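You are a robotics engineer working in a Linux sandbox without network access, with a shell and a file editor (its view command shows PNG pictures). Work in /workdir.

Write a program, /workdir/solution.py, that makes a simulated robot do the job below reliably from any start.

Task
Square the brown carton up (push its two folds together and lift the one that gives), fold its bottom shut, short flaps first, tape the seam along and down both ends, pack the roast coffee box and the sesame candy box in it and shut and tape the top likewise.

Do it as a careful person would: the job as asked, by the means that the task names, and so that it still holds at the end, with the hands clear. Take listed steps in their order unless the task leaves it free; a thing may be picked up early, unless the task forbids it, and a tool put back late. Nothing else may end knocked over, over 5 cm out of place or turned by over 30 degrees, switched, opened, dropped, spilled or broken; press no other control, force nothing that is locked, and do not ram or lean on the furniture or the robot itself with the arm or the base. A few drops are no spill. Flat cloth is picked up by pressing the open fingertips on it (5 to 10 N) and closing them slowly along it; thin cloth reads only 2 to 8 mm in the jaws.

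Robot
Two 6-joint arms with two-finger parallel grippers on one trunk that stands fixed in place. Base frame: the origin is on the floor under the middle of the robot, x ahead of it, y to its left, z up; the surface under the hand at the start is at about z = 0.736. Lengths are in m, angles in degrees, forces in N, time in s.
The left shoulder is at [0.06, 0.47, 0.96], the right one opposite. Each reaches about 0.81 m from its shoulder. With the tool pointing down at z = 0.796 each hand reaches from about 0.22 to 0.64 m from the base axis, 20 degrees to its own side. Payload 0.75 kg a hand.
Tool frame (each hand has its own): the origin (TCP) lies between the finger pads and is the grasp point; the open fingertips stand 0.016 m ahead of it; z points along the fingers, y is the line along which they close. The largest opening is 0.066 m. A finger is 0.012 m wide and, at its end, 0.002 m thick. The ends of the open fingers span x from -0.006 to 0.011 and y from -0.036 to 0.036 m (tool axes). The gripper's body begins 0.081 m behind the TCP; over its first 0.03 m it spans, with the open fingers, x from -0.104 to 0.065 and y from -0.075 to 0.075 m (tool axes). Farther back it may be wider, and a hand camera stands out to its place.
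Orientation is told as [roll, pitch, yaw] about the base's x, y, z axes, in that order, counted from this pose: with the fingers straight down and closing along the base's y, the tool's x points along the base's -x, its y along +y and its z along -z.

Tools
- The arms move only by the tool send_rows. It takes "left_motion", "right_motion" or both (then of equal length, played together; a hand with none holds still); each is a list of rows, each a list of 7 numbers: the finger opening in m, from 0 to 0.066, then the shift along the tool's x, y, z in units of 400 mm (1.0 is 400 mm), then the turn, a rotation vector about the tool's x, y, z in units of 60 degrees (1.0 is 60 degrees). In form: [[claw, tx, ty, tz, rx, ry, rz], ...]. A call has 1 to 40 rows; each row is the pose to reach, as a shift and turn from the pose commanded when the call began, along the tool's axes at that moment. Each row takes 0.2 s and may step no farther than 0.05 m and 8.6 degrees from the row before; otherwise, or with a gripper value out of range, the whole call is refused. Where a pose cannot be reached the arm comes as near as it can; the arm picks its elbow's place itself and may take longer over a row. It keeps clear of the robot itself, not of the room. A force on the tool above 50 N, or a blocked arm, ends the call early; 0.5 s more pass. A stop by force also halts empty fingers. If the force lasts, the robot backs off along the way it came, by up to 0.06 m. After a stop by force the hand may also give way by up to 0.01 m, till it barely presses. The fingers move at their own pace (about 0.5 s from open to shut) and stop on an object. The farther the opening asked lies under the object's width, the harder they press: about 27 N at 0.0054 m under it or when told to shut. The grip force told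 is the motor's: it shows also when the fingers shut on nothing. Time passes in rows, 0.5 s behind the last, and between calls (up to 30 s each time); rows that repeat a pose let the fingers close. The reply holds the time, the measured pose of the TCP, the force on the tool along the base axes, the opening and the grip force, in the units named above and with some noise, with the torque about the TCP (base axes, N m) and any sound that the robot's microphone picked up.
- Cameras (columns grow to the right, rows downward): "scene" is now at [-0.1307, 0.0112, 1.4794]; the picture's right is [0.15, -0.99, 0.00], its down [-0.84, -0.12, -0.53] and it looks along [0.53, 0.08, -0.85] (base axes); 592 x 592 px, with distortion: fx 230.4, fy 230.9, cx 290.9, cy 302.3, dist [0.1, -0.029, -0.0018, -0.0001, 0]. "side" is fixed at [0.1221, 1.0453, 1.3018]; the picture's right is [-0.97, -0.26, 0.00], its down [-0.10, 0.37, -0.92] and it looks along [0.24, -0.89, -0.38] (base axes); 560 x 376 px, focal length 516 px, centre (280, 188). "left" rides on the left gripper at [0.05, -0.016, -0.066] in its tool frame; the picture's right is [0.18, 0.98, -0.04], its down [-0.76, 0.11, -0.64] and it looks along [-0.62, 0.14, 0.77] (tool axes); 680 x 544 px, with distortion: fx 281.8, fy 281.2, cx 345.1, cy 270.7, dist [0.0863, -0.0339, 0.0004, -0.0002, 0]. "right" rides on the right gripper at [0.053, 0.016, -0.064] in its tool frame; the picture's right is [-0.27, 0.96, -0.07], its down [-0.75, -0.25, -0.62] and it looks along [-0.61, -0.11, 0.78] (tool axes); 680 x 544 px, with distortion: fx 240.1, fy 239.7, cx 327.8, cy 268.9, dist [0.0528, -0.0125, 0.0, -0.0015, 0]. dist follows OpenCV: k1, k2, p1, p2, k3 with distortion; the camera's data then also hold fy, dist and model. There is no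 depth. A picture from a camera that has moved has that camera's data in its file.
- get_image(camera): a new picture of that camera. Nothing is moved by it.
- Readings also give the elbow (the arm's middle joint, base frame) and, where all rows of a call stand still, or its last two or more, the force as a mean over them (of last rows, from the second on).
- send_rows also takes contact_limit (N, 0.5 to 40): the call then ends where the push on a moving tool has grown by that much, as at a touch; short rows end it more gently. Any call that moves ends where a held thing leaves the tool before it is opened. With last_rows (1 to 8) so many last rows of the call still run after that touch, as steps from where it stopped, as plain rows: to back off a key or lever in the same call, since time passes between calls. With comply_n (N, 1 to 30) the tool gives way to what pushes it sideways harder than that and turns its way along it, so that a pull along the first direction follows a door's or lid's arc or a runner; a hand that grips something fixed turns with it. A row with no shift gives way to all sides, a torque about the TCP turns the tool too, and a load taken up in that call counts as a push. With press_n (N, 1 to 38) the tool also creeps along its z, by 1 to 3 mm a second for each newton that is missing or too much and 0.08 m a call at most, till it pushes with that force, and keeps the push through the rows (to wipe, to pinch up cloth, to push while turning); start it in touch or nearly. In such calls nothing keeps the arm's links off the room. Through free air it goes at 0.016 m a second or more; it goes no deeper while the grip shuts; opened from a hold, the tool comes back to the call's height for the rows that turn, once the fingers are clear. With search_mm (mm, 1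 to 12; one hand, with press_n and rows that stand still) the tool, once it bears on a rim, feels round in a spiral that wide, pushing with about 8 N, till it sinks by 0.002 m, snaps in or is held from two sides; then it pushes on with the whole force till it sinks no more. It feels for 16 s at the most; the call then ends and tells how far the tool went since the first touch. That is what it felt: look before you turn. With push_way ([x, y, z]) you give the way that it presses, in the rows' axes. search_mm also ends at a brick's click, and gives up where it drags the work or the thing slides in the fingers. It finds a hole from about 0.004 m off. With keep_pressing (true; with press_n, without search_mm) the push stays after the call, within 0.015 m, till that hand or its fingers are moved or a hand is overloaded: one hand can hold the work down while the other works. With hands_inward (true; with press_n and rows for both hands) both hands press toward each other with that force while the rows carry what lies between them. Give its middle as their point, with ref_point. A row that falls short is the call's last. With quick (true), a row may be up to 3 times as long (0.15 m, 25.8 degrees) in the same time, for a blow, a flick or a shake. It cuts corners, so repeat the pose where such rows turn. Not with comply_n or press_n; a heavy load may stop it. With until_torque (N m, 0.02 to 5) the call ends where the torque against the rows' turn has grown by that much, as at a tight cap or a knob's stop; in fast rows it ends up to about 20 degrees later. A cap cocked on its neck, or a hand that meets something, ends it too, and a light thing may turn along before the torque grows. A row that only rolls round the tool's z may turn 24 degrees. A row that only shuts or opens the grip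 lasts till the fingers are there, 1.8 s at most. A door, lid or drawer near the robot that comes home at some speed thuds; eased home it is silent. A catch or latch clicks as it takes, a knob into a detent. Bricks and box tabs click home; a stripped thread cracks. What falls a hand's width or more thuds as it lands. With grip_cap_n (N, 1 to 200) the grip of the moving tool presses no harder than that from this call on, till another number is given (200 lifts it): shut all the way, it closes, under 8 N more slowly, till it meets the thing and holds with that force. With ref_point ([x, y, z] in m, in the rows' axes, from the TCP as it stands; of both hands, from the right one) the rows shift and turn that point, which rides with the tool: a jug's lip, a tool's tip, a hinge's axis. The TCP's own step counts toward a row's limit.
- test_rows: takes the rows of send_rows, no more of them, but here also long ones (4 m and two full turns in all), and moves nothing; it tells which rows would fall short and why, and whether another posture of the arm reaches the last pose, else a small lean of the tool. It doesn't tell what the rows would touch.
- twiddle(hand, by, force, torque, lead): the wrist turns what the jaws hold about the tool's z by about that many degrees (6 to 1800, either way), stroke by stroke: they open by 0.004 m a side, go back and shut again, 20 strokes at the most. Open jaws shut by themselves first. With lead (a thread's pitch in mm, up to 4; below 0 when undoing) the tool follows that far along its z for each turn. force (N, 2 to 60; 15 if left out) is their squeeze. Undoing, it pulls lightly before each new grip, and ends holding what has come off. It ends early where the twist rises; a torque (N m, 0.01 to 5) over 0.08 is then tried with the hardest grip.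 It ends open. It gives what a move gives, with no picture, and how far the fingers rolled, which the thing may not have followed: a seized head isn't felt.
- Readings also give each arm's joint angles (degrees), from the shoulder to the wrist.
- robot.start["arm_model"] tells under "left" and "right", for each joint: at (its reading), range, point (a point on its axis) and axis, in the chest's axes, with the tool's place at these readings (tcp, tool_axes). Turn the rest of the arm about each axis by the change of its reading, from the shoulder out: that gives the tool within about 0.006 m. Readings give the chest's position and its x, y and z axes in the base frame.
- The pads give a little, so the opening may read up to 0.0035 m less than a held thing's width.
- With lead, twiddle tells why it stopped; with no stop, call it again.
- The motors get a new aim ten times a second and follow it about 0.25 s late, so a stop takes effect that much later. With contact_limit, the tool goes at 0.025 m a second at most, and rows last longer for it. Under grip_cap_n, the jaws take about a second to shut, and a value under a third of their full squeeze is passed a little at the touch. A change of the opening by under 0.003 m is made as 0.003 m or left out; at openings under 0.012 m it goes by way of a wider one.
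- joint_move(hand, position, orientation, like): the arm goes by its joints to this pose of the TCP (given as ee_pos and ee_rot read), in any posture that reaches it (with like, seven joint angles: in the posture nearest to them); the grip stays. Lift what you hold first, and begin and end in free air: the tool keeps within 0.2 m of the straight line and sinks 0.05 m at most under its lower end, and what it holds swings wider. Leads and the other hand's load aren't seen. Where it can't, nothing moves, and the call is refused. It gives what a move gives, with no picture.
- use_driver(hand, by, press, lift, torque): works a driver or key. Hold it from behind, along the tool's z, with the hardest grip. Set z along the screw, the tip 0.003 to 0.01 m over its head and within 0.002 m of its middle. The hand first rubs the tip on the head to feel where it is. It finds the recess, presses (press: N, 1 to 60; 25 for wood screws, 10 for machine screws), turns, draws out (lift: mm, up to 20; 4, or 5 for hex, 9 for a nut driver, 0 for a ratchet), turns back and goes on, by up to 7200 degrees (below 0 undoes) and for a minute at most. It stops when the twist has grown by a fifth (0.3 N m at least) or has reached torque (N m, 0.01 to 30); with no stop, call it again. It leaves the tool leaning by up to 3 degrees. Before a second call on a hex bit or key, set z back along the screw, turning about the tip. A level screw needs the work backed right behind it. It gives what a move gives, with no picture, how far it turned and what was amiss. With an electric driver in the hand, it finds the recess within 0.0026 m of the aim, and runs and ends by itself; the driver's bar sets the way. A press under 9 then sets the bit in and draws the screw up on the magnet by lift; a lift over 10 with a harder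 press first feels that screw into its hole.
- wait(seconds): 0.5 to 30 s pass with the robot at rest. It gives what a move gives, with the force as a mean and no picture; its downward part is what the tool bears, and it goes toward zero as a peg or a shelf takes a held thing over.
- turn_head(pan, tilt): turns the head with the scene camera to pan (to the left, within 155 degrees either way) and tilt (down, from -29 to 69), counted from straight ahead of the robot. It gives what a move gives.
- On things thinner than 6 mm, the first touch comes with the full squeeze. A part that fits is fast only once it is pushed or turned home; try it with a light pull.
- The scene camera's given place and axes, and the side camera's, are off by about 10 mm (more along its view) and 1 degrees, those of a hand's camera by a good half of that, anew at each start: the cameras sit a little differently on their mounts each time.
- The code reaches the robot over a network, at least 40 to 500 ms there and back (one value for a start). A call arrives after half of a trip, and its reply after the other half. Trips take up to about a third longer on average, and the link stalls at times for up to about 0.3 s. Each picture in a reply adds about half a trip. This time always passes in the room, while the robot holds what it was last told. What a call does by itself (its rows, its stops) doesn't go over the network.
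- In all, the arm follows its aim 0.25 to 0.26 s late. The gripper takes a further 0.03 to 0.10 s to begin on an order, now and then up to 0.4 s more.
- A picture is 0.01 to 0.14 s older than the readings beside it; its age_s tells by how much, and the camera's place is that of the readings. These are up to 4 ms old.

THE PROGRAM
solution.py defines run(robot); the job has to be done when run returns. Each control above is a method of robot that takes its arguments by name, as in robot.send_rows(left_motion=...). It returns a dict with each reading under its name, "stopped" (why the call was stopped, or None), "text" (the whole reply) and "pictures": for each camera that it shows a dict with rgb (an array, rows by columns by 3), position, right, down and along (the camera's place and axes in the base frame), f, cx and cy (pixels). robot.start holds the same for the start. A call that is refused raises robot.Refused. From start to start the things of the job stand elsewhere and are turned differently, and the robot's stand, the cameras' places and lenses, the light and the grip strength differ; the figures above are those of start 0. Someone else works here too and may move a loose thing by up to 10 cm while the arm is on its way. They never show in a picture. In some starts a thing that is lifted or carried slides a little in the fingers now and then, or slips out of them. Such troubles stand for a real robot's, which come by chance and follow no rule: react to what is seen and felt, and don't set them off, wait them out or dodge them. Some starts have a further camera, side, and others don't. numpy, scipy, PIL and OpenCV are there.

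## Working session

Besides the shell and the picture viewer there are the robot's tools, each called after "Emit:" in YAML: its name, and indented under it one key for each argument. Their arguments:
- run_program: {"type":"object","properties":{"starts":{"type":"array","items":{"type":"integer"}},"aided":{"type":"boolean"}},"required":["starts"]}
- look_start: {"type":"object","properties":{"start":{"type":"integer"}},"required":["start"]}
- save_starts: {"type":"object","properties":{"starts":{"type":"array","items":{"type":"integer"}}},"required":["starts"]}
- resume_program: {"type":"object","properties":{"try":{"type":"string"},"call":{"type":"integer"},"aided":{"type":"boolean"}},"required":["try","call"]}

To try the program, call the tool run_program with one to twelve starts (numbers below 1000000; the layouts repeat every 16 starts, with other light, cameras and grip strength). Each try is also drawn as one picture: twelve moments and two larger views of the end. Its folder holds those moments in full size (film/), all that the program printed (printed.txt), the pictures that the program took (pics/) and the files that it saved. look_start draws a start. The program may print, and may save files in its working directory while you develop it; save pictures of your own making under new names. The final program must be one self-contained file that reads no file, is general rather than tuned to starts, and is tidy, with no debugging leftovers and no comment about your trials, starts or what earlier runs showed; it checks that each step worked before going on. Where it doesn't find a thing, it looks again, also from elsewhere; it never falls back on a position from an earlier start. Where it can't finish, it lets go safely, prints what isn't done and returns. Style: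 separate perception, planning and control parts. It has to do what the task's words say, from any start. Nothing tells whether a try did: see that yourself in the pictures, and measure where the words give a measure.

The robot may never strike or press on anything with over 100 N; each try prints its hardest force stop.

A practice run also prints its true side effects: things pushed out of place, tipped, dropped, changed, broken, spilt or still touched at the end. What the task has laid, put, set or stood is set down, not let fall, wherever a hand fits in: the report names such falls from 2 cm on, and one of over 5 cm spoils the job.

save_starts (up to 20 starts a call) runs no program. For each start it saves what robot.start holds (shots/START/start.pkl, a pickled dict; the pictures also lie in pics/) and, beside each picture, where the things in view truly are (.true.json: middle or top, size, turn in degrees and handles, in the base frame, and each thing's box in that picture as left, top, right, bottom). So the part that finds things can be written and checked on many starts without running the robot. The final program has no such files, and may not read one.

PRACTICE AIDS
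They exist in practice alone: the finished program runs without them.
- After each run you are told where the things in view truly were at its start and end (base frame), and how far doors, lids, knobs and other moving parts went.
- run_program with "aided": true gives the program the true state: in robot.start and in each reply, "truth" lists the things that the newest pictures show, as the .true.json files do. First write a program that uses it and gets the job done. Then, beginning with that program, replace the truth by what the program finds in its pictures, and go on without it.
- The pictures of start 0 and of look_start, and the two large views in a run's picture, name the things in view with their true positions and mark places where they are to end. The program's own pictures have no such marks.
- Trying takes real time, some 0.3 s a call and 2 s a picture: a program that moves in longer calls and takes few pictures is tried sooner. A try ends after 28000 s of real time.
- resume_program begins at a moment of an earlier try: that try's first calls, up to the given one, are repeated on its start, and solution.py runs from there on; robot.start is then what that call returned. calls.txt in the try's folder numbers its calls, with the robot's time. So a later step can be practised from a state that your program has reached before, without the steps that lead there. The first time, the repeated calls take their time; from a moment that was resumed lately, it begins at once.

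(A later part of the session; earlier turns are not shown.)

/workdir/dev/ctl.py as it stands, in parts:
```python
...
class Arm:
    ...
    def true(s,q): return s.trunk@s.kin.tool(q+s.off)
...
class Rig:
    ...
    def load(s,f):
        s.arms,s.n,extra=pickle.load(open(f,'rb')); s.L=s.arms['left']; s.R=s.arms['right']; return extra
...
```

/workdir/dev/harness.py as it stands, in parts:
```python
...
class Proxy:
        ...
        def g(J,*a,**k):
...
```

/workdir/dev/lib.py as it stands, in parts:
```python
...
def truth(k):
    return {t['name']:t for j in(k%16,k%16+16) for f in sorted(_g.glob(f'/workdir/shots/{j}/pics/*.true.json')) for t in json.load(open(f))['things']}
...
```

View /tmp/m.png

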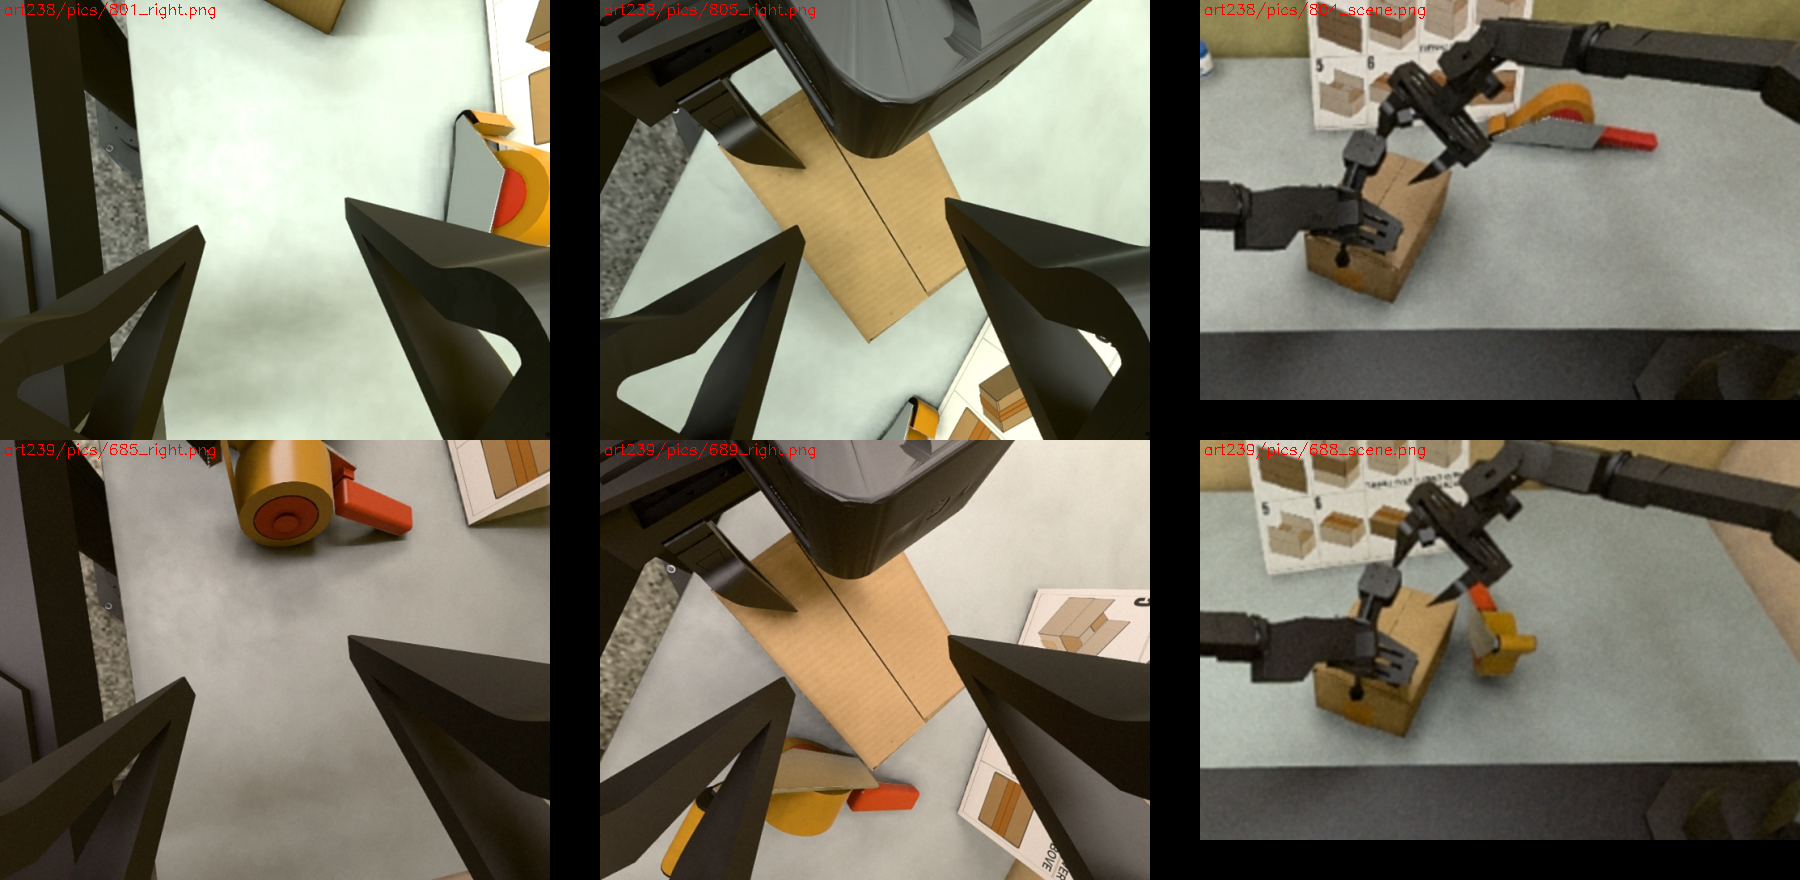

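```bash
cd /workdir; cat src/g_control.py src/e_planning.py
```

```text
# ----------------------------------------------------------------------------
# Control: the soft joints are led ahead by what their load and friction take
# ----------------------------------------------------------------------------

@dataclass
class Move:
    arm: "Arm"
    poses: list
    grip: float
    push: np.ndarray


@dataclass
class Cargo:
    """What a hand carries, in its tool frame: its bulk, its upper side, its weight, and where it presses."""

    spheres: np.ndarray
    top: tuple = (0, 0, 0)
    weight: float = 0.0
    middle: tuple = (0, 0, 0)
    nose: tuple = (0, 0, 0)


class Arm:
    """What an arm reads, where it is meant to be, and what it has been told so as to get there."""

    GIVE = np.array([0.9, 0.3, 0.3, 1.1, 0.5, 4.0])
    SAG = np.array([0.75, 0.165, 0.2, 0.8, 0.35, 2.5])
    FRICTION = np.array([0.25, 0.06, 0.28, 0.15, 0.1, 0.37])
    LOAD_FRICTION = np.array([0.1, 0.107, 0.11, 0.15, 0.05, 0.0])
    NOTHING = Cargo(np.zeros((0, 4)))
    EMPTY_GAP = 0.0012

    def __init__(self, name, start):
        self.name = name
        self.told = self.model = Kinematics(name, start)
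        self.cargo = self.NOTHING
        self.read(start)
        self.grip = min(self.gap, OPEN)
        self.stay()

    def read(self, reply):
        self.q = np.delete(reply[self.name + "_joint angles"], 2)
        self.gap = reply[self.name + "_finger_gap"]

    def stopped(self):
        """After a stop the robot orders about what holds the arm where it is; later rows count from there."""
        order = self.q - self.SAG * self.told.weight_torques(self.q)
        self.sent, self.adrift = self.told.tool(order), True
        return order

    def stay(self):
        self.aim_q, self.order_q = self.q, self.stopped()
        self.push, self.bias, self.way = np.zeros(3), np.zeros(6), np.zeros(6)

    @property
    def pose(self):
        return self.model.tool(self.q)

    @property
    def aim(self):
        return self.model.tool(self.aim_q)

    @property
    def lag(self):
        return (self.aim - self.pose)[:3, 3]

    @property
    def holds(self):
        return self.grip == 0 and self.gap > self.EMPTY_GAP

    def spheres(self, q):
        links = self.model.links(q)
        carried = np.c_[apply(links[4], self.cargo.spheres[:, :3]), self.cargo.spheres[:, 3]]
        return np.r_[arm_spheres(links, self.grip), carried]

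    def to(self, *poses, grip=None, push=None):
        """A move through these poses; the opening and the force to push with stay unless given."""
        return Move(self, list(poses) or [self.aim], self.grip if grip is None else grip,
                    self.push if push is None else push * np.ones(3))

    def lead(self, q, push):
        """Sets the joint angles to order so that the arm comes to rest at q, pushing."""
        jacobian = self.told.jacobian(q)
        self.way = np.clip(self.way + (q - self.aim_q + self.SAG * ((push - self.push) @ jacobian[:3])) / 0.15, -1, 1)
        axes, weight = self.told.tool(q)[:3, :3], -self.cargo.weight * Z
        torque = np.cross(axes @ self.cargo.middle, weight) - np.cross(axes @ self.cargo.nose, push)
        load = self.told.weight_torques(q) + np.r_[weight - push, torque] @ jacobian
        self.aim_q, self.push = q, push
        self.order_q = q - self.SAG * load + (self.FRICTION + self.LOAD_FRICTION * abs(load)) * self.way + self.bias

    def force_of(self, bias):
        return np.linalg.lstsq(self.told.jacobian(self.q)[:3].T, bias / self.GIVE, rcond=None)[0]

    def insist(self, most):
        """Leads further by what the joints fell short, up to so many newtons."""
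        bias = self.bias + 0.8 * (self.aim_q - self.q)
        self.bias = bias * min(1, most / (norm(self.force_of(bias)) + 1e-9))

    def ease(self, keep_force=False):
        self.push = self.push + keep_force * self.force_of(self.bias)
        self.bias = np.zeros(6)


class Rig:
    """Both arms and the cameras."""

    MOST_ROWS = 40

    def __init__(self, robot):
        self.robot = robot
        self.left, self.right = self.arms = [Arm(name, robot.start) for name in HANDS]
        self.heard = ""

    def other(self, arm):
        return self.right if arm is self.left else self.left

    def call(self, name, **arguments):
        reply = getattr(self.robot, name)(**arguments)
        self.heard += " " + str(reply.get("heard") or "")
        if "left_ee_pos" in reply:
            for arm in self.arms:
                arm.read(reply)
        return reply

    def halt(self, reason, moving):
        """After a stop the arms that moved stay where they are, and the other one takes up its hold again."""
        for arm in self.arms:
            if arm in moving or arm.name + " hand" in reason:
                arm.stay()
        if self.send(self.resumed({})):
            for arm in self.arms:
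                arm.stay()
        raise Stopped(reason)

    def listen(self):
        """What has been heard since the last time of asking."""
        heard, self.heard = self.heard, ""
        return heard

    def picture(self, camera):
        return self.call("get_image", camera=camera)["pictures"][camera]

    def wait(self, seconds):
        self.call("wait", seconds=seconds)

    def anchor(self, arm):
        """Gives the arm its order anew as an absolute one, so that later rows count from a known pose."""
        tool = arm.told.tool(arm.order_q)
        with suppress(self.robot.Refused):
            reply = self.call("joint_move", hand=arm.name, position=tool[:3, 3].tolist(),
                              orientation=told_angles(tool).tolist(), like=np.insert(arm.order_q, 2, 0).tolist())
            arm.sent, arm.adrift = tool, False
            if reply["stopped"]:
                self.halt(reply["stopped"], [arm])

    def send(self, orders, **options):
        """Sends each arm its list of (pose, opening), and tells why the robot stopped, if it did."""
        motions = {}
        for arm, rows in orders.items():
            steps = [(inverse(arm.sent) @ tool, grip) for tool, grip in rows]
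            motions[arm.name + "_motion"] = [
                np.r_[grip, step[:3, 3] / 0.4, rotation_between(np.eye(4), step) / 60].tolist() for step, grip in steps]
        try:
            reply = self.call("send_rows", **motions, **options)
        except self.robot.Refused as refusal:
            for arm in orders:
                arm.aim_q = arm.order_q = arm.q
            raise Stopped(str(refusal)) from refusal
        for arm, rows in orders.items():
            arm.sent, arm.grip = rows[-1]
        if "out of reach" in reply["text"] and not reply["stopped"]:
            for arm in orders:
                arm.stay()
            raise FellShort("a pose was out of reach")
        return reply["stopped"]

    def perform(self, orders, **options):
        """Sends lists of any length. A stop because open or empty fingers came off something is passed over."""
        while any(orders.values()):
            holding = [arm for arm, rows in orders.items() if arm.holds and rows[-1][1] == 0]
            stop = self.send({arm: rows[:self.MOST_ROWS] for arm, rows in orders.items()}, **options)
            parted = re.search(r"row (\d+).*held thing left", stop or "")
            if not stop:
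                orders = {arm: rows[self.MOST_ROWS:] for arm, rows in orders.items()}
            elif parted and all(self.other(arm).name + " hand" in stop for arm in holding):
                orders, options = self.resumed({arm: rows[int(parted[1]) - 1:] for arm, rows in orders.items()}), {}
            else:
                self.halt(stop, orders)

    def resumed(self, orders):
        """What is left of stopped orders, with a lead-in from where both hands have come to rest."""
        orders = {arm: orders.get(arm) or [(arm.sent, arm.grip)] for arm in self.arms}
        for arm in self.arms:
            arm.stopped()
        count = max(steps_between(arm.sent, rows[0][0], 0.03, 6) for arm, rows in orders.items())
        return {arm: [(blend(arm.sent, rows[0][0], step / count), rows[0][1]) for step in range(1, count)]
                + padded(rows, max(map(len, orders.values()))) for arm, rows in orders.items()}

    def play(self, tracks, **options):
        """Leads each arm through its list of (joint angles, opening, push), all of one length."""
        orders = {arm: [] for arm in tracks}
        for points in zip(*tracks.values()):
            starts = [arm.order_q for arm in tracks]
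            for arm, (q, _, push) in zip(tracks, points):
                arm.lead(q, push)
            count = max(rows_between(arm.told, start, arm.order_q) for arm, start in zip(tracks, starts))
            for arm, start, (_, grip, _) in zip(tracks, starts, points):
                orders[arm] += [(arm.told.tool(q), grip) for q in np.linspace(start, arm.order_q, count + 1)[1:]]
        self.perform(orders, **options)

    def move(self, *moves, speed=0.1, turn=25, hold=0, **options):
        """Takes the hands together along straight lines; hold adds rows at the end, for the fingers."""
        legs = max(len(move.poses) for move in moves)
        ways = [padded([move.arm.aim] + move.poses, legs + 1) for move in moves]
        counts = [max(steps_between(way[leg], way[leg + 1], speed * ROW_TIME, turn * ROW_TIME) for way in ways)
                  for leg in range(legs)]
        ramp = max(1, *(int(norm(move.push - move.arm.push) / 3) for move in moves))
        tracks = {}
        for move, way in zip(moves, ways):
            arm = move.arm
            path = follow(arm.model, arm.aim_q, way, counts)
            if path is None:
                raise Failure(f"the {arm.name} hand cannot reach {way[-1][:3, 3].round(2)}")
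            tracks[arm] = [(q, move.grip, arm.push + (move.push - arm.push) * min(1, row / ramp))
                           for row, q in enumerate(padded(path, max(len(path), ramp) + hold), 1)]
        self.play(tracks, **options)

    def steer(self, *moves, most=8, again=0, speed=0.05):
        """Like move, but makes up after each pose for what the hands were pushed aside."""
        legs = max(len(move.poses) for move in moves) + again
        for leg in range(legs):
            self.move(*(replace(move, poses=[padded(move.poses, legs)[leg]]) for move in moves), speed=speed)
            for move in moves:
                move.arm.insist(most)

    def reach_down(self, arm, tool):
        """Takes open fingers round a thing, feeling whether they come down on it."""
        for short in (0.012, 0):
            self.move(arm.to(backed(tool, short)), speed=0.05, contact_limit=35)
            if norm(arm.lag) > 0.009:
                raise Stopped("the fingers came down on something")

    def hoist(self, arm, height):
        """Lifts a load; an arm that is stretched too far to bear it draws it nearer first."""
        homeward = shift(*0.03 * unit((arm.model.shoulder - arm.aim[:3, 3]) * (1, 1, 0)))
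        self.move(arm.to(raised(arm.aim, 0.025)), speed=0.05)
        for _ in range(4):
            if arm.lag[2] > 0.009:
                self.move(arm.to(homeward @ arm.aim), speed=0.05)
        self.move(arm.to(raised(arm.aim, height - 0.025)), speed=0.05)

    def swing(self, arm, path, grip=None):
        """Takes one arm through a list of joint angles, with a pause at each so that it cuts no corner."""
        self.play({arm: [(q, arm.grip if grip is None else grip, np.zeros(3)) for q in np.repeat(path, 2, axis=0)]})
        if arm.adrift:
            self.anchor(arm)


class Sight:
    """Takes pictures and turns them into views, with the cameras where the calibration puts them."""

    def __init__(self, rig):
        self.rig, self.scene_camera = rig, None
        self.whites = {name: [] for name in ("scene", *HANDS)}

    def shot(self, arm=None):
        name = arm.name if arm else "scene"
        picture = self.rig.picture(name)
        camera, q = told_camera(picture), None
        if arm:
            q = arm.told.nearest(camera @ inverse(arm.told.mount), arm.q)
            q = arm.q if q is None else q
            camera = arm.model.camera(q)
        elif self.scene_camera is not None:
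            camera = self.scene_camera
        whites = self.whites[name]
        view = View(picture, camera, np.median(whites, axis=0) if len(whites) > 2 else None)
        whites.append(view.white)
        view.hide(np.vstack([arm_spheres(each.model.links(each.q), each.gap) for each in self.rig.arms]))
        return name, q, view

    def look(self, *arms):
        """Views from the head and from these hands."""
        self.rig.wait(0.5)
        return [self.shot(arm)[2] for arm in (None, *arms)]


# ----------------------------------------------------------------------------
# Planning: ways for the arms
# ----------------------------------------------------------------------------

OPEN, ROW_TIME = 0.066, 0.2
PARKED = np.array([-15.0, -15.0, 95.0, 0.0, 90.0, 0.0])


def padded(items, length):
    return items + items[-1:] * (length - len(items))


def steps_between(a, b, stride, turn):
    return max(1, int(np.ceil(max(norm((b - a)[:3, 3]) / stride, norm(rotation_between(a, b)) / turn) - 1e-6)))


def rows_between(model, start, end):
    """Into how many rows a straight line between joint angles has to be cut."""
    count = int(np.abs(end - start).max() / 14) + 1
    while True:
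        tools = [model.tool(q) for q in np.linspace(start, end, count + 1)]
        if all(steps_between(a, b, 0.045, 8.2) == 1 for a, b in zip(tools, tools[1:])):
            return count
        count += 1 + count // 8


def follow(model, q, poses, counts=None):
    """The joint angles, from q on, along straight lines through the poses; None if they are out of reach."""
    path = []
    for leg, (a, b) in enumerate(zip(poses, poses[1:])):
        count = counts[leg] if counts else steps_between(a, b, 0.03, 10)
        for step in range(1, count + 1):
            q = model.solve(blend(a, b, step / count), q)
            if q is None:
                return None
            path.append(q)
    return path


def best_path(model, poses, near):
    """The joint angles through the poses that keep best off the joints' ends; None if there are none."""
    paths = [follow(model, q, poses[:1] + poses) for q in model.postures(poses[0])]
    return max(filter(None, paths), default=None,
               key=lambda path: min(25, *map(model.margin, path)) - 0.03 * np.abs(path[0] - near).max())


def cuboid_distances(points, cuboids):
    """Each point's signed distance from the nearest of some cuboids."""
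    vertices = np.array(cuboids)
    edges = vertices[:, [4, 2, 1]] - vertices[:, :1]
    beyond = np.abs(np.einsum("pcj,cij->pci", points[:, None] - vertices.mean(axis=1), unit(edges))) - norm(edges) / 2
    return (norm(beyond.clip(min=0)) + beyond.max(axis=2).clip(max=0)).min(axis=1)


def sphere_distances(points, spheres):
    return (norm(points[:, None] - spheres[:, :3]) - spheres[:, 3]).min(axis=1)


def elbow_room(model, q):
    """How far the hand keeps from its own upper arm and from the column that the arm stands on."""
    spheres = arm_spheres(model.links(q), OPEN)
    hand, column = spheres[:HAND_SPHERES], [(*model.shoulder - depth * Z, 0.075) for depth in (0, 0.06, 0.12)]
    return (sphere_distances(hand[:, :3], np.r_[spheres[-4:], column]) - hand[:, 3]).min()


def filling_spheres(cuboids, tool):
    """Spheres, in the tool's frame, that stand for cuboids."""
    spheres = []
    for vertices in cuboids:
        edges = vertices[[4, 2, 1]] - vertices[0]
        counts = np.ceil(norm(edges) / 0.05).astype(int)
        shares = (np.array(list(np.ndindex(*counts))) + 0.5) / counts
        spheres += [np.r_[point, norm(norm(edges) / counts) / 2.4]
                    for point in apply(inverse(tool), vertices[0] + shares @ edges)]
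    return np.array(spheres)


class Room:
    """What stands still: the bench, foreign things on it, the robot's deck and whatever is beside the robot."""

    STEEP, TALL, DEPTH, HALF_WIDTH = 0.1, 0.28, 0.77, 0.82
    DECK = cuboid((-0.3, -0.62, 0.7), (DECK_EDGE, 0.62, DECK_TOP))

    def __init__(self, bench, inside, clear):
        self.bench, self.inside, self.clear = bench, inside, clear

    def clearances(self, spheres, cuboids=(), others=None):
        """How far each sphere is from the room, from the cuboids and from other spheres."""
        points, height = spheres[:, :3], spheres[:, 2] - self.bench
        foreign = Plan.at(self.clear, points[:, :2].clip(Plan.GRID[:, 0, 0], Plan.GRID[:, -2, -2]))
        distances = [height, self.DEPTH - points[:, 0], self.HALF_WIDTH - np.abs(points[:, 1]),
                     np.maximum(foreign + 0.5 * (height - self.STEEP).clip(min=0), height - self.TALL),
                     cuboid_distances(points, [self.DECK, *cuboids])]
        if others is not None:
            distances.append(sphere_distances(points, others))
        return np.min(distances, axis=0) - spheres[:, 3]


class Router:
    """Finds ways between two sets of joint angles; near either end a way may be as tight as that end is."""

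    LEVERS = np.array([1, 1, 1, 0.5, 0.5, 0.35])
    LOW, HIGH = np.array([(-60, -60, 15, -172, -100, -172), (110, 65, 165, 172, 120, 172)])
    MARGIN = 0.035

    def __init__(self, spheres_at, clearances, allowed, start, goal):
        self.spheres_at, self.clearances, self.allowed = spheres_at, clearances, allowed
        self.start, self.goal = start, goal
        self.ends = [(spheres[:, :3], clearances(spheres)) for spheres in map(spheres_at, (start, goal))]

    def free(self, q):
        spheres = self.spheres_at(q)
        needed = np.min([gaps + 0.15 * norm(spheres[:, :3] - points) for points, gaps in self.ends], axis=0)
        return self.allowed(q) and np.all(self.clearances(spheres) > np.minimum(needed - 0.004, self.MARGIN))

    def line(self, a, b):
        return np.linspace(a, b, int(np.abs((b - a) * self.LEVERS).max() / 2.5) + 2)[1:]

    def grow(self, tree, target):
        """Adds a branch that goes from the nearest one as far as it can toward the target."""
        branch = tree[np.argmin(norm((np.array([branch[-1] for branch in tree]) - target) * self.LEVERS))]
        reached = list(takewhile(self.free, self.line(branch[-1], target)))
        if reached:
            branch = branch + reached[-1:]
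            tree.append(branch)
        return branch

    def shortened(self, route):
        points = route[:1] + [q for a, b in zip(route, route[1:]) for q in np.linspace(a, b, 4)[1:]]
        short, here = [], 0
        while here < len(points) - 1:
            here = next((there for there in range(len(points) - 1, here + 1, -1)
                         if all(map(self.free, self.line(points[here], points[there])))), here + 1)
            short.append(points[here])
        return short

    def route(self):
        """The joint angles to pass, the goal's last; None if there is no way."""
        if all(map(self.free, self.line(self.start, self.goal))):
            return [self.goal]
        random, trees = np.random.default_rng(0), ([[self.start]], [[self.goal]])
        for count, scale in enumerate(np.linspace(0.5, 1.5, 2500)):
            between = self.start + random.beta(0.5, 0.5) * (self.goal - self.start)
            target = between + scale * random.normal((0, -18, -8, 0, 0, 0), (15, 12, 15, 20, 20, 20))
            way = -1 if count % 2 else 1
            one, other = trees[::way]
            branch = self.grow(one, target.clip(self.LOW, self.HIGH))
            outward, homeward = (branch, self.grow(other, branch[-1]))[::way]
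            if np.allclose(outward[-1], homeward[-1]):
                return self.shortened(outward + homeward[-2::-1])
        return None


def facing(model, eye, target, up):
    """The tool pose that puts the hand's camera at eye, with the target in the clear above the fingers."""
    return frame(eye, target - eye, x=up) @ inverse(frame(model.mount[:3, 3], (-0.3, 0, 1), x=X))


def viewpoints(model, target, distances, is_free, count):
    """Joint angles, chosen at random, from which the hand's camera sees the target."""
    random, found = np.random.default_rng(0), []
    homeward = atan2(*(model.shoulder - target)[1::-1])
    for _ in range(60 * count):
        direction = turn_z(random.uniform(0, 360)) @ turn_y(random.uniform(5, 58))
        eye = target + direction[:3, 2] * random.uniform(*distances)
        up = turn_z(homeward + random.uniform(-110, 110))[:3, 0] - 0.3 * Z
        found += [q for q in model.postures(facing(model, eye, target, up))
                  if model.margin(q) > 8 and q[2] > 25 and abs(q[3]) < 115 and abs(q[4]) > 8
                  and elbow_room(model, q) > 0.04 and is_free(q)]
        if len(found) >= count:
            break
    return found


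def telling_views(model, candidates, target, count):
    """The views that tell most about where the fingertips are when they work at the bench's middle."""
    def slopes(quantity):
        errors = np.diag(Calibration.ARM) / 100
        return np.array([quantity(model.corrected(np.eye(4), e[:6], e[6:])) - quantity(model) for e in errors]) * 100

    def image(camera):
        local = apply(inverse(camera), target + cuboid((-0.12, -0.12, 0), (0.12, 0.12, 0))[::2])
        return (local[:, :2] / local[:, 2:]).ravel() / 0.003

    side = np.sign(model.shoulder[1])
    working = [model.nearest(frame((0.37, 0, 0.85), z, x=-X), PARKED)
               for z in ((0, -side, -2), (1, -side, -2), (0, -side, 0))]
    tips = slopes(lambda m: np.concatenate([m.tool(q)[:3, 3] for q in working]))
    gains = [(lambda s: s @ s.T)(slopes(lambda m: image(m.camera(q)))) for q in candidates]
    known, chosen = np.eye(len(Calibration.ARM)), []
    for _ in range(min(count, len(candidates))):
        best = min(set(range(len(gains))) - set(chosen),
                   key=lambda i: np.trace(tips.T @ np.linalg.solve(known + gains[i], tips)))
        known, chosen = known + gains[best], chosen + [best]
    tour = [PARKED]
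    while chosen:
        chosen.sort(key=lambda i: np.abs(candidates[i] - tour[-1]).sum())
        tour.append(candidates[chosen.pop(0)])
    return tour[1:]
```

```bash
cd /workdir; grep -l "right hand): the held thing left" runs/*/printed.txt | tr '\n' ' '; echo; ls -d runs/11[0-9]_* | wc -l; cat dev/harness.py dev/mk.sh dev/build.sh; ls runs/115_start233 | tr '\n' ' '
```

```text
runs/083_start45/printed.txt runs/083_start46/printed.txt runs/088_start46/printed.txt runs/092_start49/printed.txt runs/092_start53/printed.txt runs/094_start63/printed.txt runs/100_start67/printed.txt runs/102_start85/printed.txt runs/106_start67/printed.txt runs/107_start67/printed.txt runs/110_start87/printed.txt runs/110_start89/printed.txt runs/110_start93/printed.txt runs/114_start228/printed.txt runs/114_start231/printed.txt runs/115_start233/printed.txt runs/119_start236/printed.txt runs/119_start238/printed.txt runs/119_start239/printed.txt runs/119_start241/printed.txt runs/119_start245/printed.txt 
67
"""dev harness: runs Job steps with logging, pickles state at step boundaries"""
from lib import *
import lib,os,re,traceback
K=int(re.search(r'start(\d+)',os.getcwd()).group(1)) if 'start' in os.getcwd() else 0
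G=dict(n=0,A=None,truth={},t=0,seen=0,reply=None); LOG=None
def log(*a,show=False):
    s=' '.join(str(x) for x in a); LOG.write(s+'\n'); LOG.flush()
    if show: print(s)
def where():
    return '<'.join(f'{f.name}:{f.lineno}' for f in [f for f in traceback.extract_stack() if '_job' in f.filename and f.name not in('<lambda>','attempt')][::-1][:3])
class Proxy:
    def __init__(s,robot): s.r=robot; s.start=robot.start; s.Refused=robot.Refused
    def __getattr__(s,name):
        def f(**k):
            try: r=getattr(s.r,name)(**k)
            except s.r.Refused as e: G['n']+=REFUSED_COUNTS; log('REFUSED',name,where(),e,show=True); raise
            G['n']+=1; G['t']=r.get('time_s',G['t'])
            if name=='get_image':
                if k['camera']=='scene': G['truth']={}
                G['truth'].update({t['name']:t for t in r.get('truth') or []})
            else: G['reply']=r
            if r.get('stopped') or 'out of reach' in r['text']: log('STOP',G['n'],where(),' '.join(l for l in r['text'].split('\n') if not re.match('time_s|chest|head|(left|right)_(ee|ft|gr|el|fi|jo)|.*joints allow|stops so far',l))[:200],show=True); log('   q',r.get('left_joint angles'),r.get('right_joint angles'))
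            if r.get('heard'): log('  heard',G['n'],r['heard'])
            return r
        return f
REFUSED_COUNTS=0
def mine(p): return apply(G['A'],p) if G['A'] is not None else np.array(p)
def align(base):
    T=G['truth']; t=T.get('brown carton')
    if not t: return
    c=np.array(t['centre'])-0.002*Z; yaw=t['yaw']; w=T.get('brown carton back wall')
    if w: d=np.array(w['pivot'])-c; yaw=atan2(d[1],d[0])
    G['A']=base@inverse(placed((*c,yaw))); log('align',(base[:3,3]-c)*1e3,round(heading(G['A']),2))
def mm(v): return np.round(np.asarray(v)*1e3).astype(int)
def angles(): return ' '.join(''.join(w[0] for w in n.split()[2:])+f"={t['now']:.0f}" for n,t in sorted(G['truth'].items()) if 'now' in t)
def true_roller():
    J=G['J']; t=G['truth'].get('red tape gun')
    if not t or J.gun_grip is None: return ''
    r=J.right.pose@inverse(J.gun_grip); a,b=apply(r,(0,0,.029)),apply(r,(-.094,-.017,.029)); A,B=mine(t['centre']),mine(t['handles'][0])
    R=Rotation.align_vectors([A-B],[a-b])[0].as_matrix()
    return 'true'+str(mm(apply(inverse(J.carton.rim),A+R@(apply(r,ROLLER)-a))))
def compare(J,kind,r,a):
    T=G['truth']; dy=heading(G['A']) if G['A'] is not None else 0
    if kind=='see_flat':
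        t=T.get('brown carton'); return [flat_shape(r)],f'{r[:3,3]} {heading(r):.1f}'+(f" err {mm(r[:3,3]+.002*Z-mine(t['centre']))} {wrap(heading(r)-t['yaw']-dy):.1f}" if t else '')
    if kind=='see_box':
        t=T.get(r.name); return [r.shape()],f'{r.name[:6]} {r.base[:3,3]} {heading(r.base):.0f}'+(f" err {mm(r.base[:3,3]+r.size[2]/2*Z-mine(t['centre']))} {wrap(heading(r.base)-t['yaw']-dy,180):.1f} size {mm(r.size-t['size'])}" if t else '')
    if kind in('see_gun','see_held_gun'):
        if kind=='see_held_gun': r=J.right.pose@inverse(J.gun_grip)
        t=T.get('red tape gun'); s=f'{r[:3,3]} {heading(r):.0f}' if kind=='see_gun' else f'in hand {mm((J.gun_grip-GUN_GRIP)[:3,3])} {rotation_between(GUN_GRIP,J.gun_grip).round(1)}'
        return [gun_shape(r)],s+(f" err {mm(apply(r,(0,0,.029))-mine(t['centre']))} handle {mm(apply(r,(-.094,-.017,.029))-mine(t['handles'][0]))}" if t else '')
    S=r.shape(); C=np.array([s.mean(0) for s in S]); E=[]
    for n,t in T.items():
        if n.startswith('brown') and 'centre' in t and (n.endswith('wall') or n=='brown carton'): d=C[::3]-mine(t['centre']); E.append(str(mm(d[norm(d).argmin()])))
    return [S],f'{r.middle[:3,3]} h{heading(r.middle):.1f} tilt{acos(abs(r.middle[2,2])):.0f} c{r.corner:.0f} {np.round(r.upper).astype(int)} err {"".join(E)} | {angles()}'
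def hook():
    lib.print=lambda *a:log(G['n'],*[str(x)[:90] for x in a],show=True)
    look=Sight.look
    def look2(s,*a): G['views']=v=look(s,*a); return v
    Sight.look=look2
    def wrap_see(cls,kind):
        f=getattr(cls,kind)
        def g(J,*a,**k):
            LAST.clear(); t0=time.process_time(); r=None
            try: r=f(J,*a,**k); shapes,s=compare(J,kind,r,a); return r
            except Failure as e:
                shapes,s=compare(J,kind,a[0],a) if kind=='see_carton' else ([],''); s=f'FAILED ({e}) guess '+s; raise
            finally:
                if 's' in locals():
                    log(f"{G['n']} {kind} [{where()}] {s} sup {[round(x.support,2) for x in LAST]} {time.process_time()-t0:.1f}s",show=SHOW)
                    sheet([draw(v,shapes,3 if i==0 else 1,60) for i,v in enumerate(G['views'])],len(G['views']),520,460,f"v{G['n']:03d}_{kind[4:]}.png")
                    pickle.dump(dict(views=[slim(v) for v in G['views']],things=J.things(dict(see_box=a and a[0],see_gun='tape gun',see_held_gun='tape gun').get(kind,'carton')),args=[x for x in a if not isinstance(x,Arm)],k=k,bench=J.room.bench,room=J.room,truth=G['truth'],A=G['A'],result=r,tools=[x.pose for x in J.rig.arms]),open(f"v{G['n']:03d}_{kind[4:]}.pkl",'wb'))
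        setattr(cls,kind,g)
    for kind in('see_flat','see_carton','see_box','see_gun','see_held_gun'): wrap_see(Job if kind in Job.__dict__ else Workshop,kind)
    bs=lib.find_packed
    def bs2(v,c,n): pickle.dump((slim(v),c),open(f"in{G['n']}.pkl",'wb')); log('share',n,[bs(v,c,m) for m in BOX_SIZES]); return bs(v,c,n)
    lib.find_packed=bs2
    play=Rig.play
    def play2(R,tracks,**o):
        try: play(R,tracks,**o)
        finally:
            r=G['reply']
            with open('rec.pkl','ab') as fh:
                for a in tracks: pickle.dump(dict(n=G['n'],where=where(),arm=a.name,aim=a.aim_q,order=a.order_q,q=a.q,way=a.way,push=a.push,bias=a.bias,w=a.cargo.weight,grav=a.told.weight_torques(a.q),J=a.told.jacobian(a.q),F=np.r_[r[a.name+'_ft_force'],r[a.name+'_ft_torque']],stop=r['stopped'],track=np.array([p[0] for p in tracks[a]]),R=a.told.tool(a.q)[:3,:3],mid=a.cargo.middle,nose=a.cargo.nose),fh)
            log(f"  {G['n']} {G['t']:.0f}s [{where()}]",' | '.join(f"{a.name[0]} {mm(a.pose[:3,3])} lag{mm(a.lag)} F{np.round(r[a.name+'_ft_force']).astype(int)} g{a.gap*1e3:.1f}/{r[a.name+'_gripper_force']:.0f}N"+(f" nose{mm(apply(inverse(G['J'].carton.rim)@a.pose,a.cargo.nose))}" if a.cargo.weight>3 else '') for a in tracks))
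        if any(w in where() for w in WATCH): R.picture('scene'); t=G['truth'].get('brown carton'); log('     ',t and (mm(mine(t['centre'])),t['yaw'],t['tilt']),angles(),true_roller())
    Rig.play=play2
    init=View.__init__
    def init2(v,p,c,w=None): v.src=(p,w); init(v,p,c,w)
    View.__init__=init2
def slim(v): return (v.src,v.camera,np.packbits(v.hidden))
def fat(s):
    v=View(s[0][0],s[1],s[0][1]); v.hidden=np.unpackbits(s[2])[:v.hidden.size].reshape(v.hidden.shape); return v
def drop_at(fn,text,share,hand='left',skip=0):
    """test of recoveries: opens the fingers part way through the move made on the source line holding text"""
    src=open('/workdir/src/h_job.py').read().split('\n'); perform=Rig.perform; left=[skip+1]
    def p2(R,orders,**o):
        hit=any(f.name==fn and text in src[f.lineno-1] for f in traceback.extract_stack() if '_job' in f.filename)
        left[0]-=hit
        if not hit or left[0]: return perform(R,orders,**o)
        left[0]=-1; a=getattr(R,hand); n=max(1,int(share*len(orders[a]))); perform(R,{x:r[:n] for x,r in orders.items()})
        perform(R,{a:[(a.sent,OPEN)]*8}); log('DROPPED',G['n'],show=True); a.stay(); raise Stopped('dropped for a test')
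    Rig.perform=p2
SHOW=False; WATCH=[]
def go(robot,resume=None,last=None,watch=(),show=False,extra=None):
    global LOG,SHOW
    LOG=open('log.txt','w'); SHOW=show; WATCH[:]=watch; hook(); P=Proxy(robot); done=None
    if resume:
        J,g,done=pickle.load(open(f'/workdir/runs/{resume}.pkl','rb')); G.update(g); J.rig.robot=P; J.__dict__.setdefault('squeezes',GENTLE_SQUEEZES); J.fold_heights=cycle((.002,.004,0,.003)); J.__dict__.setdefault('calibrated_at',np.eye(4))
        log('resumed dq',[np.abs(np.delete(robot.start[a.name+'_joint angles'],2)-a.q).max() for a in J.rig.arms] if 'left_ee_pos' in robot.start else '',show=True)
    else:
        J=Job(P); G['truth']={t['name']:t for t in robot.start.get('truth') or []}
    G['J']=J; steps=dev_steps(J); names=[n for n,_ in steps]
    for n,f in steps[names.index(done)+1 if done else 0:] if last!=done or not done else []:
        log('==',n)
        try: f()
        except Exception as e:
            log('FAIL',n,repr(e),G['n'],traceback.format_exc() if not isinstance(e,Failure) else [f.lineno for f in traceback.extract_tb(e.__traceback__) if '_job' in f.filename],show=True); return
        if G['A'] is None or n=='recal': align(J.flat)
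        J.rig.wait(0.5); J.rig.robot=None; fh=J.__dict__.pop('fold_heights'); pickle.dump((J,{k:G[k] for k in('n','A','t')},n),open(f'{n}.pkl','wb')); J.rig.robot=P; J.fold_heights=fh
        log(f"done {n}: call {G['n']} t={G['t']:.0f}"); pass
        if n==last: break
    print('reached',n if 'n' in locals() else '',G['n'],G['t'])
    if extra: extra(J)
#!/bin/bash
# usage: mk.sh "resume='056_start1/cal',last='room'"
cat > /workdir/solution.py <<EOT
import sys; sys.path.insert(0,'/workdir/dev')
from harness import *
def run(robot): go(robot,$1)
EOT
#!/bin/bash
cat /workdir/src/[a-z]_*.py > /workdir/solution.py && python3 -m py_compile /workdir/solution.py && wc /workdir/solution.py
cal.pkl calls.txt candy.pkl coffee.pkl film film.png fold.pkl fold2.pkl in486.pkl in518.pkl lay.pkl log.txt open.pkl pics places.pkl printed.txt rec.pkl recal.pkl room.pkl room1.pkl solution.py splay.pkl square.pkl stand.pkl tape.pkl turn.pkl v059_flat.pkl v059_flat.png v064_gun.pkl v064_gun.png v069_box.pkl v069_box.png v073_box.pkl v073_box.png v089_box.pkl v089_box.png v093_box.pkl v093_box.png v109_flat.pkl v109_flat.png v113_flat.pkl v113_flat.png v130_flat.pkl v130_flat.png v190_flat.pkl v190_flat.png v194_gun.pkl v194_gun.png v199_flat.pkl v199_flat.png v201_flat.pkl v201_flat.png v207_flat.pkl v207_flat.png v221_carton.pkl v221_carton.png v232_carton.pkl v232_carton.png v238_carton.pkl v238_carton.png v245_carton.pkl v245_carton.png v255_carton.pkl v255_carton.png v262_carton.pkl v262_carton.png v273_carton.pkl v273_carton.png v277_carton.pkl v277_carton.png v312_carton.pkl v312_carton.png v327_carton.pkl v327_carton.png v349_carton.pkl v349_carton.png v352_gun.pkl v352_gun.png v356_gun.pkl v356_gun.png v363_carton.pkl v363_carton.png v367_held_gun.pkl v367_held_gun.png v406_carton.pkl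 v406_carton.png v414_carton.pkl v414_carton.png v418_carton.pkl v418_carton.png v423_carton.pkl v423_carton.png v427_carton.pkl v427_carton.png v436_carton.pkl v436_carton.png v443_carton.pkl v443_carton.png v454_carton.pkl v454_carton.png v457_box.pkl v457_box.png v461_box.pkl v461_box.png v470_carton.pkl v470_carton.png v483_carton.pkl v483_carton.png v489_box.pkl v489_box.png v493_box.pkl v493_box.png v502_carton.pkl v502_carton.png v515_carton.pkl v515_carton.png v525_carton.pkl v525_carton.png v533_carton.pkl v533_carton.png v537_carton.pkl v537_carton.png v572_carton.pkl v572_carton.png v587_carton.pkl v587_carton.png v609_carton.pkl v609_carton.png v612_gun.pkl v612_gun.png v616_gun.pkl v616_gun.png v623_carton.pkl v623_carton.png v627_held_gun.pkl v627_held_gun.png v644_gun.pkl v644_gun.png v648_gun.pkl v648_gun.png v655_carton.pkl v655_carton.png v675_gun.pkl v675_gun.png v692_gun.pkl v692_gun.png 
```

```bash
cd /workdir; sed -n 1,135p src/a_geometry.py; sed -n 140,200p src/h_job.py; sed -n 958,975p src/h_job.py; grep -n "gun" src/h_job.py | sed -n 1,30p
```

```text
import re
from contextlib import suppress
from copy import copy
from dataclasses import dataclass, replace
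from itertools import cycle, product, takewhile

import cv2
import numpy as np
from scipy.ndimage import gaussian_filter1d, map_coordinates
from scipy.optimize import least_squares
from scipy.spatial.transform import Rotation

# ----------------------------------------------------------------------------
# Geometry: poses are 4x4 matrices, lengths in metres, angles in degrees
# ----------------------------------------------------------------------------

X, Y, Z = np.eye(3)
HANDS = ("left", "right")
TOOL_DOWN = np.diag([-1.0, 1.0, -1.0])


def sin(angle):
    return np.sin(np.radians(angle))


def cos(angle):
    return np.cos(np.radians(angle))


def atan2(y, x):
    return np.degrees(np.arctan2(y, x))


def acos(value):
    return np.degrees(np.arccos(np.clip(value, -1.0, 1.0)))


def wrap(angle, period=360.0):
    return (angle + period / 2) % period - period / 2


def norm(vector):
    return np.linalg.norm(vector, axis=-1)


def unit(vector):
    vector = np.asarray(vector, float)
    return vector / np.maximum(norm(vector)[..., None], 1e-12)


def pose(position=(0, 0, 0), axes=np.eye(3)):
    matrix = np.eye(4)
    matrix[:3, :3] = axes
    matrix[:3, 3] = position
    return matrix


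def shift(x=0.0, y=0.0, z=0.0):
    return pose((x, y, z))


def turn_x(angle):
    c, s = cos(angle), sin(angle)
    return np.array([[1, 0, 0, 0], [0, c, -s, 0], [0, s, c, 0], [0, 0, 0, 1.0]])


def turn_y(angle):
    c, s = cos(angle), sin(angle)
    return np.array([[c, 0, s, 0], [0, 1, 0, 0], [-s, 0, c, 0], [0, 0, 0, 1.0]])


def turn_z(angle):
    c, s = cos(angle), sin(angle)
    return np.array([[c, -s, 0, 0], [s, c, 0, 0], [0, 0, 1, 0], [0, 0, 0, 1.0]])


def twist(values):
    """The pose of a shift (first three values) and a rotation vector (last three)."""
    return pose(values[:3], cv2.Rodrigues(np.radians(np.asarray(values[3:6], float)))[0])


def inverse(matrix):
    axes = matrix[:3, :3].T
    return pose(-axes @ matrix[:3, 3], axes)


def apply(matrix, points):
    return np.asarray(points, float) @ matrix[:3, :3].T + matrix[:3, 3]


def frame(position, z, x=None, y=None):
    """The pose with this z axis whose x (or y) axis is nearest to the given one."""
    z = unit(z)
    if x is None:
        x = unit(np.cross(y, z))
    y = unit(np.cross(z, x))
    return pose(position, np.c_[np.cross(y, z), y, z])


def rotation_between(a, b):
    """The rotation vector, in world axes, that turns pose a into pose b."""
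    return Rotation.from_matrix(b[:3, :3] @ a[:3, :3].T).as_rotvec(degrees=True)


def blend(a, b, share):
    axes = twist(np.r_[0, 0, 0, rotation_between(a, b) * share])[:3, :3] @ a[:3, :3]
    return pose(a[:3, 3] + share * (b[:3, 3] - a[:3, 3]), axes)


def heading(matrix):
    return atan2(matrix[1, 0], matrix[0, 0])


def read_pose(position, angles):
    return pose(position, Rotation.from_euler("xyz", angles, degrees=True).as_matrix() @ TOOL_DOWN)


def told_angles(matrix):
    return Rotation.from_matrix(matrix[:3, :3] @ TOOL_DOWN).as_euler("xyz", degrees=True)


def told_camera(picture):
    u, _, v = np.linalg.svd(np.c_[picture["right"], picture["down"], picture["along"]])
    return pose(picture["position"], u @ v)


class Failure(Exception):
    """A step of the job could not be done."""


class Stopped(Failure):
    """The robot ended a move early."""


class FellShort(Stopped):

    def peer(self, arm, eyes, target, up):
        """Takes a hand's camera, facing the target, to one after the other of the points that it can get to."""
        for eye in eyes:
            tool = facing(arm.model, eye, target, up)
            if best_path(arm.model, [tool], arm.aim_q):
                self.travel(arm, tool, grip=OPEN)
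                self.rig.wait(0.5)
                yield self.sight.shot(arm)[2]

    def park(self, *arms):
        for arm in arms:
            self.swing(arm, PARKED)


class Job(Workshop):
    """The steps of the job. Each one looks first, and checks what it has done."""

    def __init__(self, robot):
        super().__init__(robot)
        self.squeezes = GENTLE_SQUEEZES
        self.calibrated_at = self.places = self.gun_home = self.gun_grip = self.held_box = None
        self.gun_way_back, self.astray, self.packed = np.eye(4), list(BOX_SIZES), {}
        self.fold_heights = cycle((0.002, 0.004, 0, 0.003, 0.001, 0.005))

    # Getting ready

    def calibrate(self):
        """Looks at the flat carton from many sides, to learn where the cameras and the fingers truly are."""
        for arm in self.rig.arms:
            self.rig.swing(arm, [PARKED], OPEN)
        self.sight.scene_camera = None
        for pan, tilt in ((0, 55), (15, 48), (-15, 62)):
            self.rig.call("turn_head", pan=pan, tilt=tilt)
            self.rig.wait(0.5)
            shots = [self.sight.shot()]
            scene = shots[0][2]
            self.flat = before = find_flat_carton([scene], BENCH_HEIGHT, 0.015, self.flat)
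            if before is not None:
                break
        else:
            raise Failure("the flat carton is not to be seen")
        self.survey(scene, before[2, 3])
        target = flat_middle(before)[:3, 3]
        for arm in self.rig.arms:
            for q in telling_views(arm.model, self.viewpoints(arm, target, 0.22, 90), target, 8):
                self.swing(arm, q)
                self.rig.wait(0.5)
                shots.append(self.sight.shot(arm))
            self.park(arm)
        require(close_to(before, self.see_flat(), 0.003, 1), "the carton was moved while it was measured")
        calibration = Calibration({arm.name: arm.told for arm in self.rig.arms}, scene.camera, before)
        require(np.percentile(calibration.solve(shots), 25) > 0.5, "the cameras do not agree")
        self.sight.scene_camera, self.flat = calibration.scene, placed(calibration.base)
        for arm in self.rig.arms:
            arm.model = calibration.arms[arm.name]
        self.calibrated_at = flat_middle(self.flat)

    def calibrate_again(self):
        """A calibration holds best where it was made, so it is made anew if the carton has come far since."""
        self.park(self.left, self.right)


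def run(robot):
    job = Job(robot)
    undone = job.steps()
    try:
        for what, step in job.steps().items():
            job.attempt(*step)
            del undone[what]
    except Exception as trouble:
        print(f"Giving up, because {trouble}. Not done: {'; '.join(undone)}.")
        job.let_go(*job.rig.arms)
    else:
        print("The carton is packed, shut and taped.")
36:        self.flat = self.carton = self.gun = None
42:        if self.gun is not None:
43:            bulks["tape gun"] = gun_bulk(self.gun)
98:    def see_gun(self, *arms):
99:        self.gun = self.seek("tape gun", lambda views: find_gun(views, self.room.bench, self.gun), arms)
100:        return self.gun
106:        """Finds the bench's extent, and what shows of the gun and the boxes, round the known flat carton."""
107:        self.boxes, self.gun = {}, find_gun([view.without(flat_shape(self.flat))], bench)
161:        self.calibrated_at = self.places = self.gun_home = self.gun_grip = self.held_box = None
162:        self.gun_way_back, self.astray, self.packed = np.eye(4), list(BOX_SIZES), {}
208:        self.see_gun()
213:        self.places = Places(self.room, self.right.model, self.gun)
596:    def grip_gun(self, grip):
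597:        """Shuts the right hand on the handle of the lying gun, unless that turns out to have been moved."""
598:        rig, right, expected = self.rig, self.right, self.gun
600:        if not close_to(self.see_gun(right), expected, 0.015, 8):
602:        tool = self.gun @ grip
606:        require(0.016 < right.gap < 0.028, "the fingers missed the tape gun")
609:    def release_gun(self, base):
611:        self.gun, self.gun_grip, right.cargo = base, None, right.NOTHING
617:    def drag_gun(self, goal):
618:        """Draws a gun whose handle is out of reach toward a goal, with the fingertips pressed on its hub."""
619:        rig, right, way = self.rig, self.right, (goal - self.gun)[:3, 3]
620:        above, down = (on_gun(right.model, self.gun, height) for height in (0.04, 0))
629:        self.gun = stroke @ self.gun
631:    def slide_gun(self, goal):
632:        """Slides the lying gun toward a goal, and tells by what change of its pose that would be undone."""
633:        right, start, others = self.right, self.gun, self.things("tape gun")
634:        stroke = gun_stroke(right.model, lambda spheres: self.room.clearances(spheres, others), start, goal)
636:            self.drag_gun(goal)
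```

```bash
cd /workdir; sed -n '1,3p;650,662p' runs/115_start233/calls.txt | cut -c1-150; cat runs/119_start239/pics/688_scene.json | tr -d ' \n' | cut -c1-600; echo; ls runs/115_start233/pics | tail -8; python3 - <<'E'
import json,glob
f=sorted(glob.glob('/workdir/runs/115_start233/pics/*.true.json'))
print(f[-3:])
E
grep -n "held thing" runs/119_start23[689]/calls.txt | head; df -h /workdir | tail -1; du -sh runs
```

```text
1 1.9 s send_rows
2 3.0 s joint_move
3 6.0 s send_rows
650 1216.2 s send_rows
651 1217.7 s send_rows
652 1219.7 s send_rows
653 1222.2 s send_rows
654 1223.5 s wait
655 1223.8 s get_image
656 1232.5 s send_rows
657 1234.0 s send_rows
658 1235.1 s send_rows
659 1237.1 s send_rows
660 1241.0 s send_rows
661 1242.0 s joint_move
662 1243.3 s wait
{"position":[-0.1267,-0.0,1.4833],"right":[0.0,-1.0,0.0],"down":[-0.8184,0.0,-0.5747],"along":[0.5747,0.0,-0.8184],"f":258.8,"cx":294.4,"cy":286.5,"fy":259.4,"dist":[0.026,-0.008,-0.0002,-0.0008,0],"model":"radial","age_s":0.036}

726_scene.json
726_scene.png
727_right.json
727_right.png
730_scene.json
730_scene.png
731_right.json
731_right.png
[]
/dev/vda        252G   22G   61G  26% /
19G	runs
```

```bash
cd /workdir/dev; cat > _a.py <<'E'
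from harness import *
for n in (644,675,692):
    d=pickle.load(open(f'/workdir/runs/115_start233/v{n}_gun.pkl','rb')); print(len(d['views']),d['truth'].get('red tape gun'),d['bench'])
for k in range(16):
    t=truth(k); g=t['red tape gun']; print(k,np.round(g['centre'],3),g['yaw'],[(n[:14],np.round(x['centre'][:2],2).tolist()) for n,x in t.items() if 'centre' in x and not n.startswith(('brown','red tape','roast','sesame')) and x['centre'][1]<0.1 and x['centre'][0]<0.85])
E
python3 _a.py
```

```text
1 {'name': 'red tape gun', 'centre': [0.544, -0.438, 0.767], 'size': [0.307, 0.125, 0.058], 'yaw': 53.0, 'tilt': 0, 'foot_top_z': [0.738, 0.796], 'handles': [[0.501, -0.523, 0.767]]} 0.733745376463152
2 {'name': 'red tape gun', 'centre': [0.448, -0.237, 0.787], 'size': [0.307, 0.125, 0.058], 'yaw': -176.0, 'tilt': 90, 'foot_top_z': [0.674, 0.9], 'handles': [[0.542, -0.23, 0.77]]} 0.733745376463152
2 {'name': 'red tape gun', 'centre': [0.448, -0.237, 0.787], 'size': [0.307, 0.125, 0.058], 'yaw': -176.0, 'tilt': 90, 'foot_top_z': [0.674, 0.9], 'handles': [[0.542, -0.23, 0.77]]} 0.733745376463152
0 [ 0.417 -0.532  0.765] -29.0 [('carton leaflet', [0.73, -0.26])]
1 [ 0.488 -0.407  0.772] 14.0 [('carton leaflet', [0.76, -0.11])]
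2 [ 0.512 -0.475  0.761] 14.0 []Traceback (most recent call last):
  File "/workdir/dev/_a.py", line 5, in <module>
    t=truth(k); g=t['red tape gun']; print(k,np.round(g['centre'],3),g['yaw'],[(n[:14],np.round(x['centre'][:2],2).tolist()) for n,x in t.items() if 'centre' in x and not n.startswith(('brown','red tape','roast','sesame')) and x['centre'][1]<0.1 and x['centre'][0]<0.85])
                  ~^^^^^^^^^^^^^^^^
KeyError: 'red tape gun'
```

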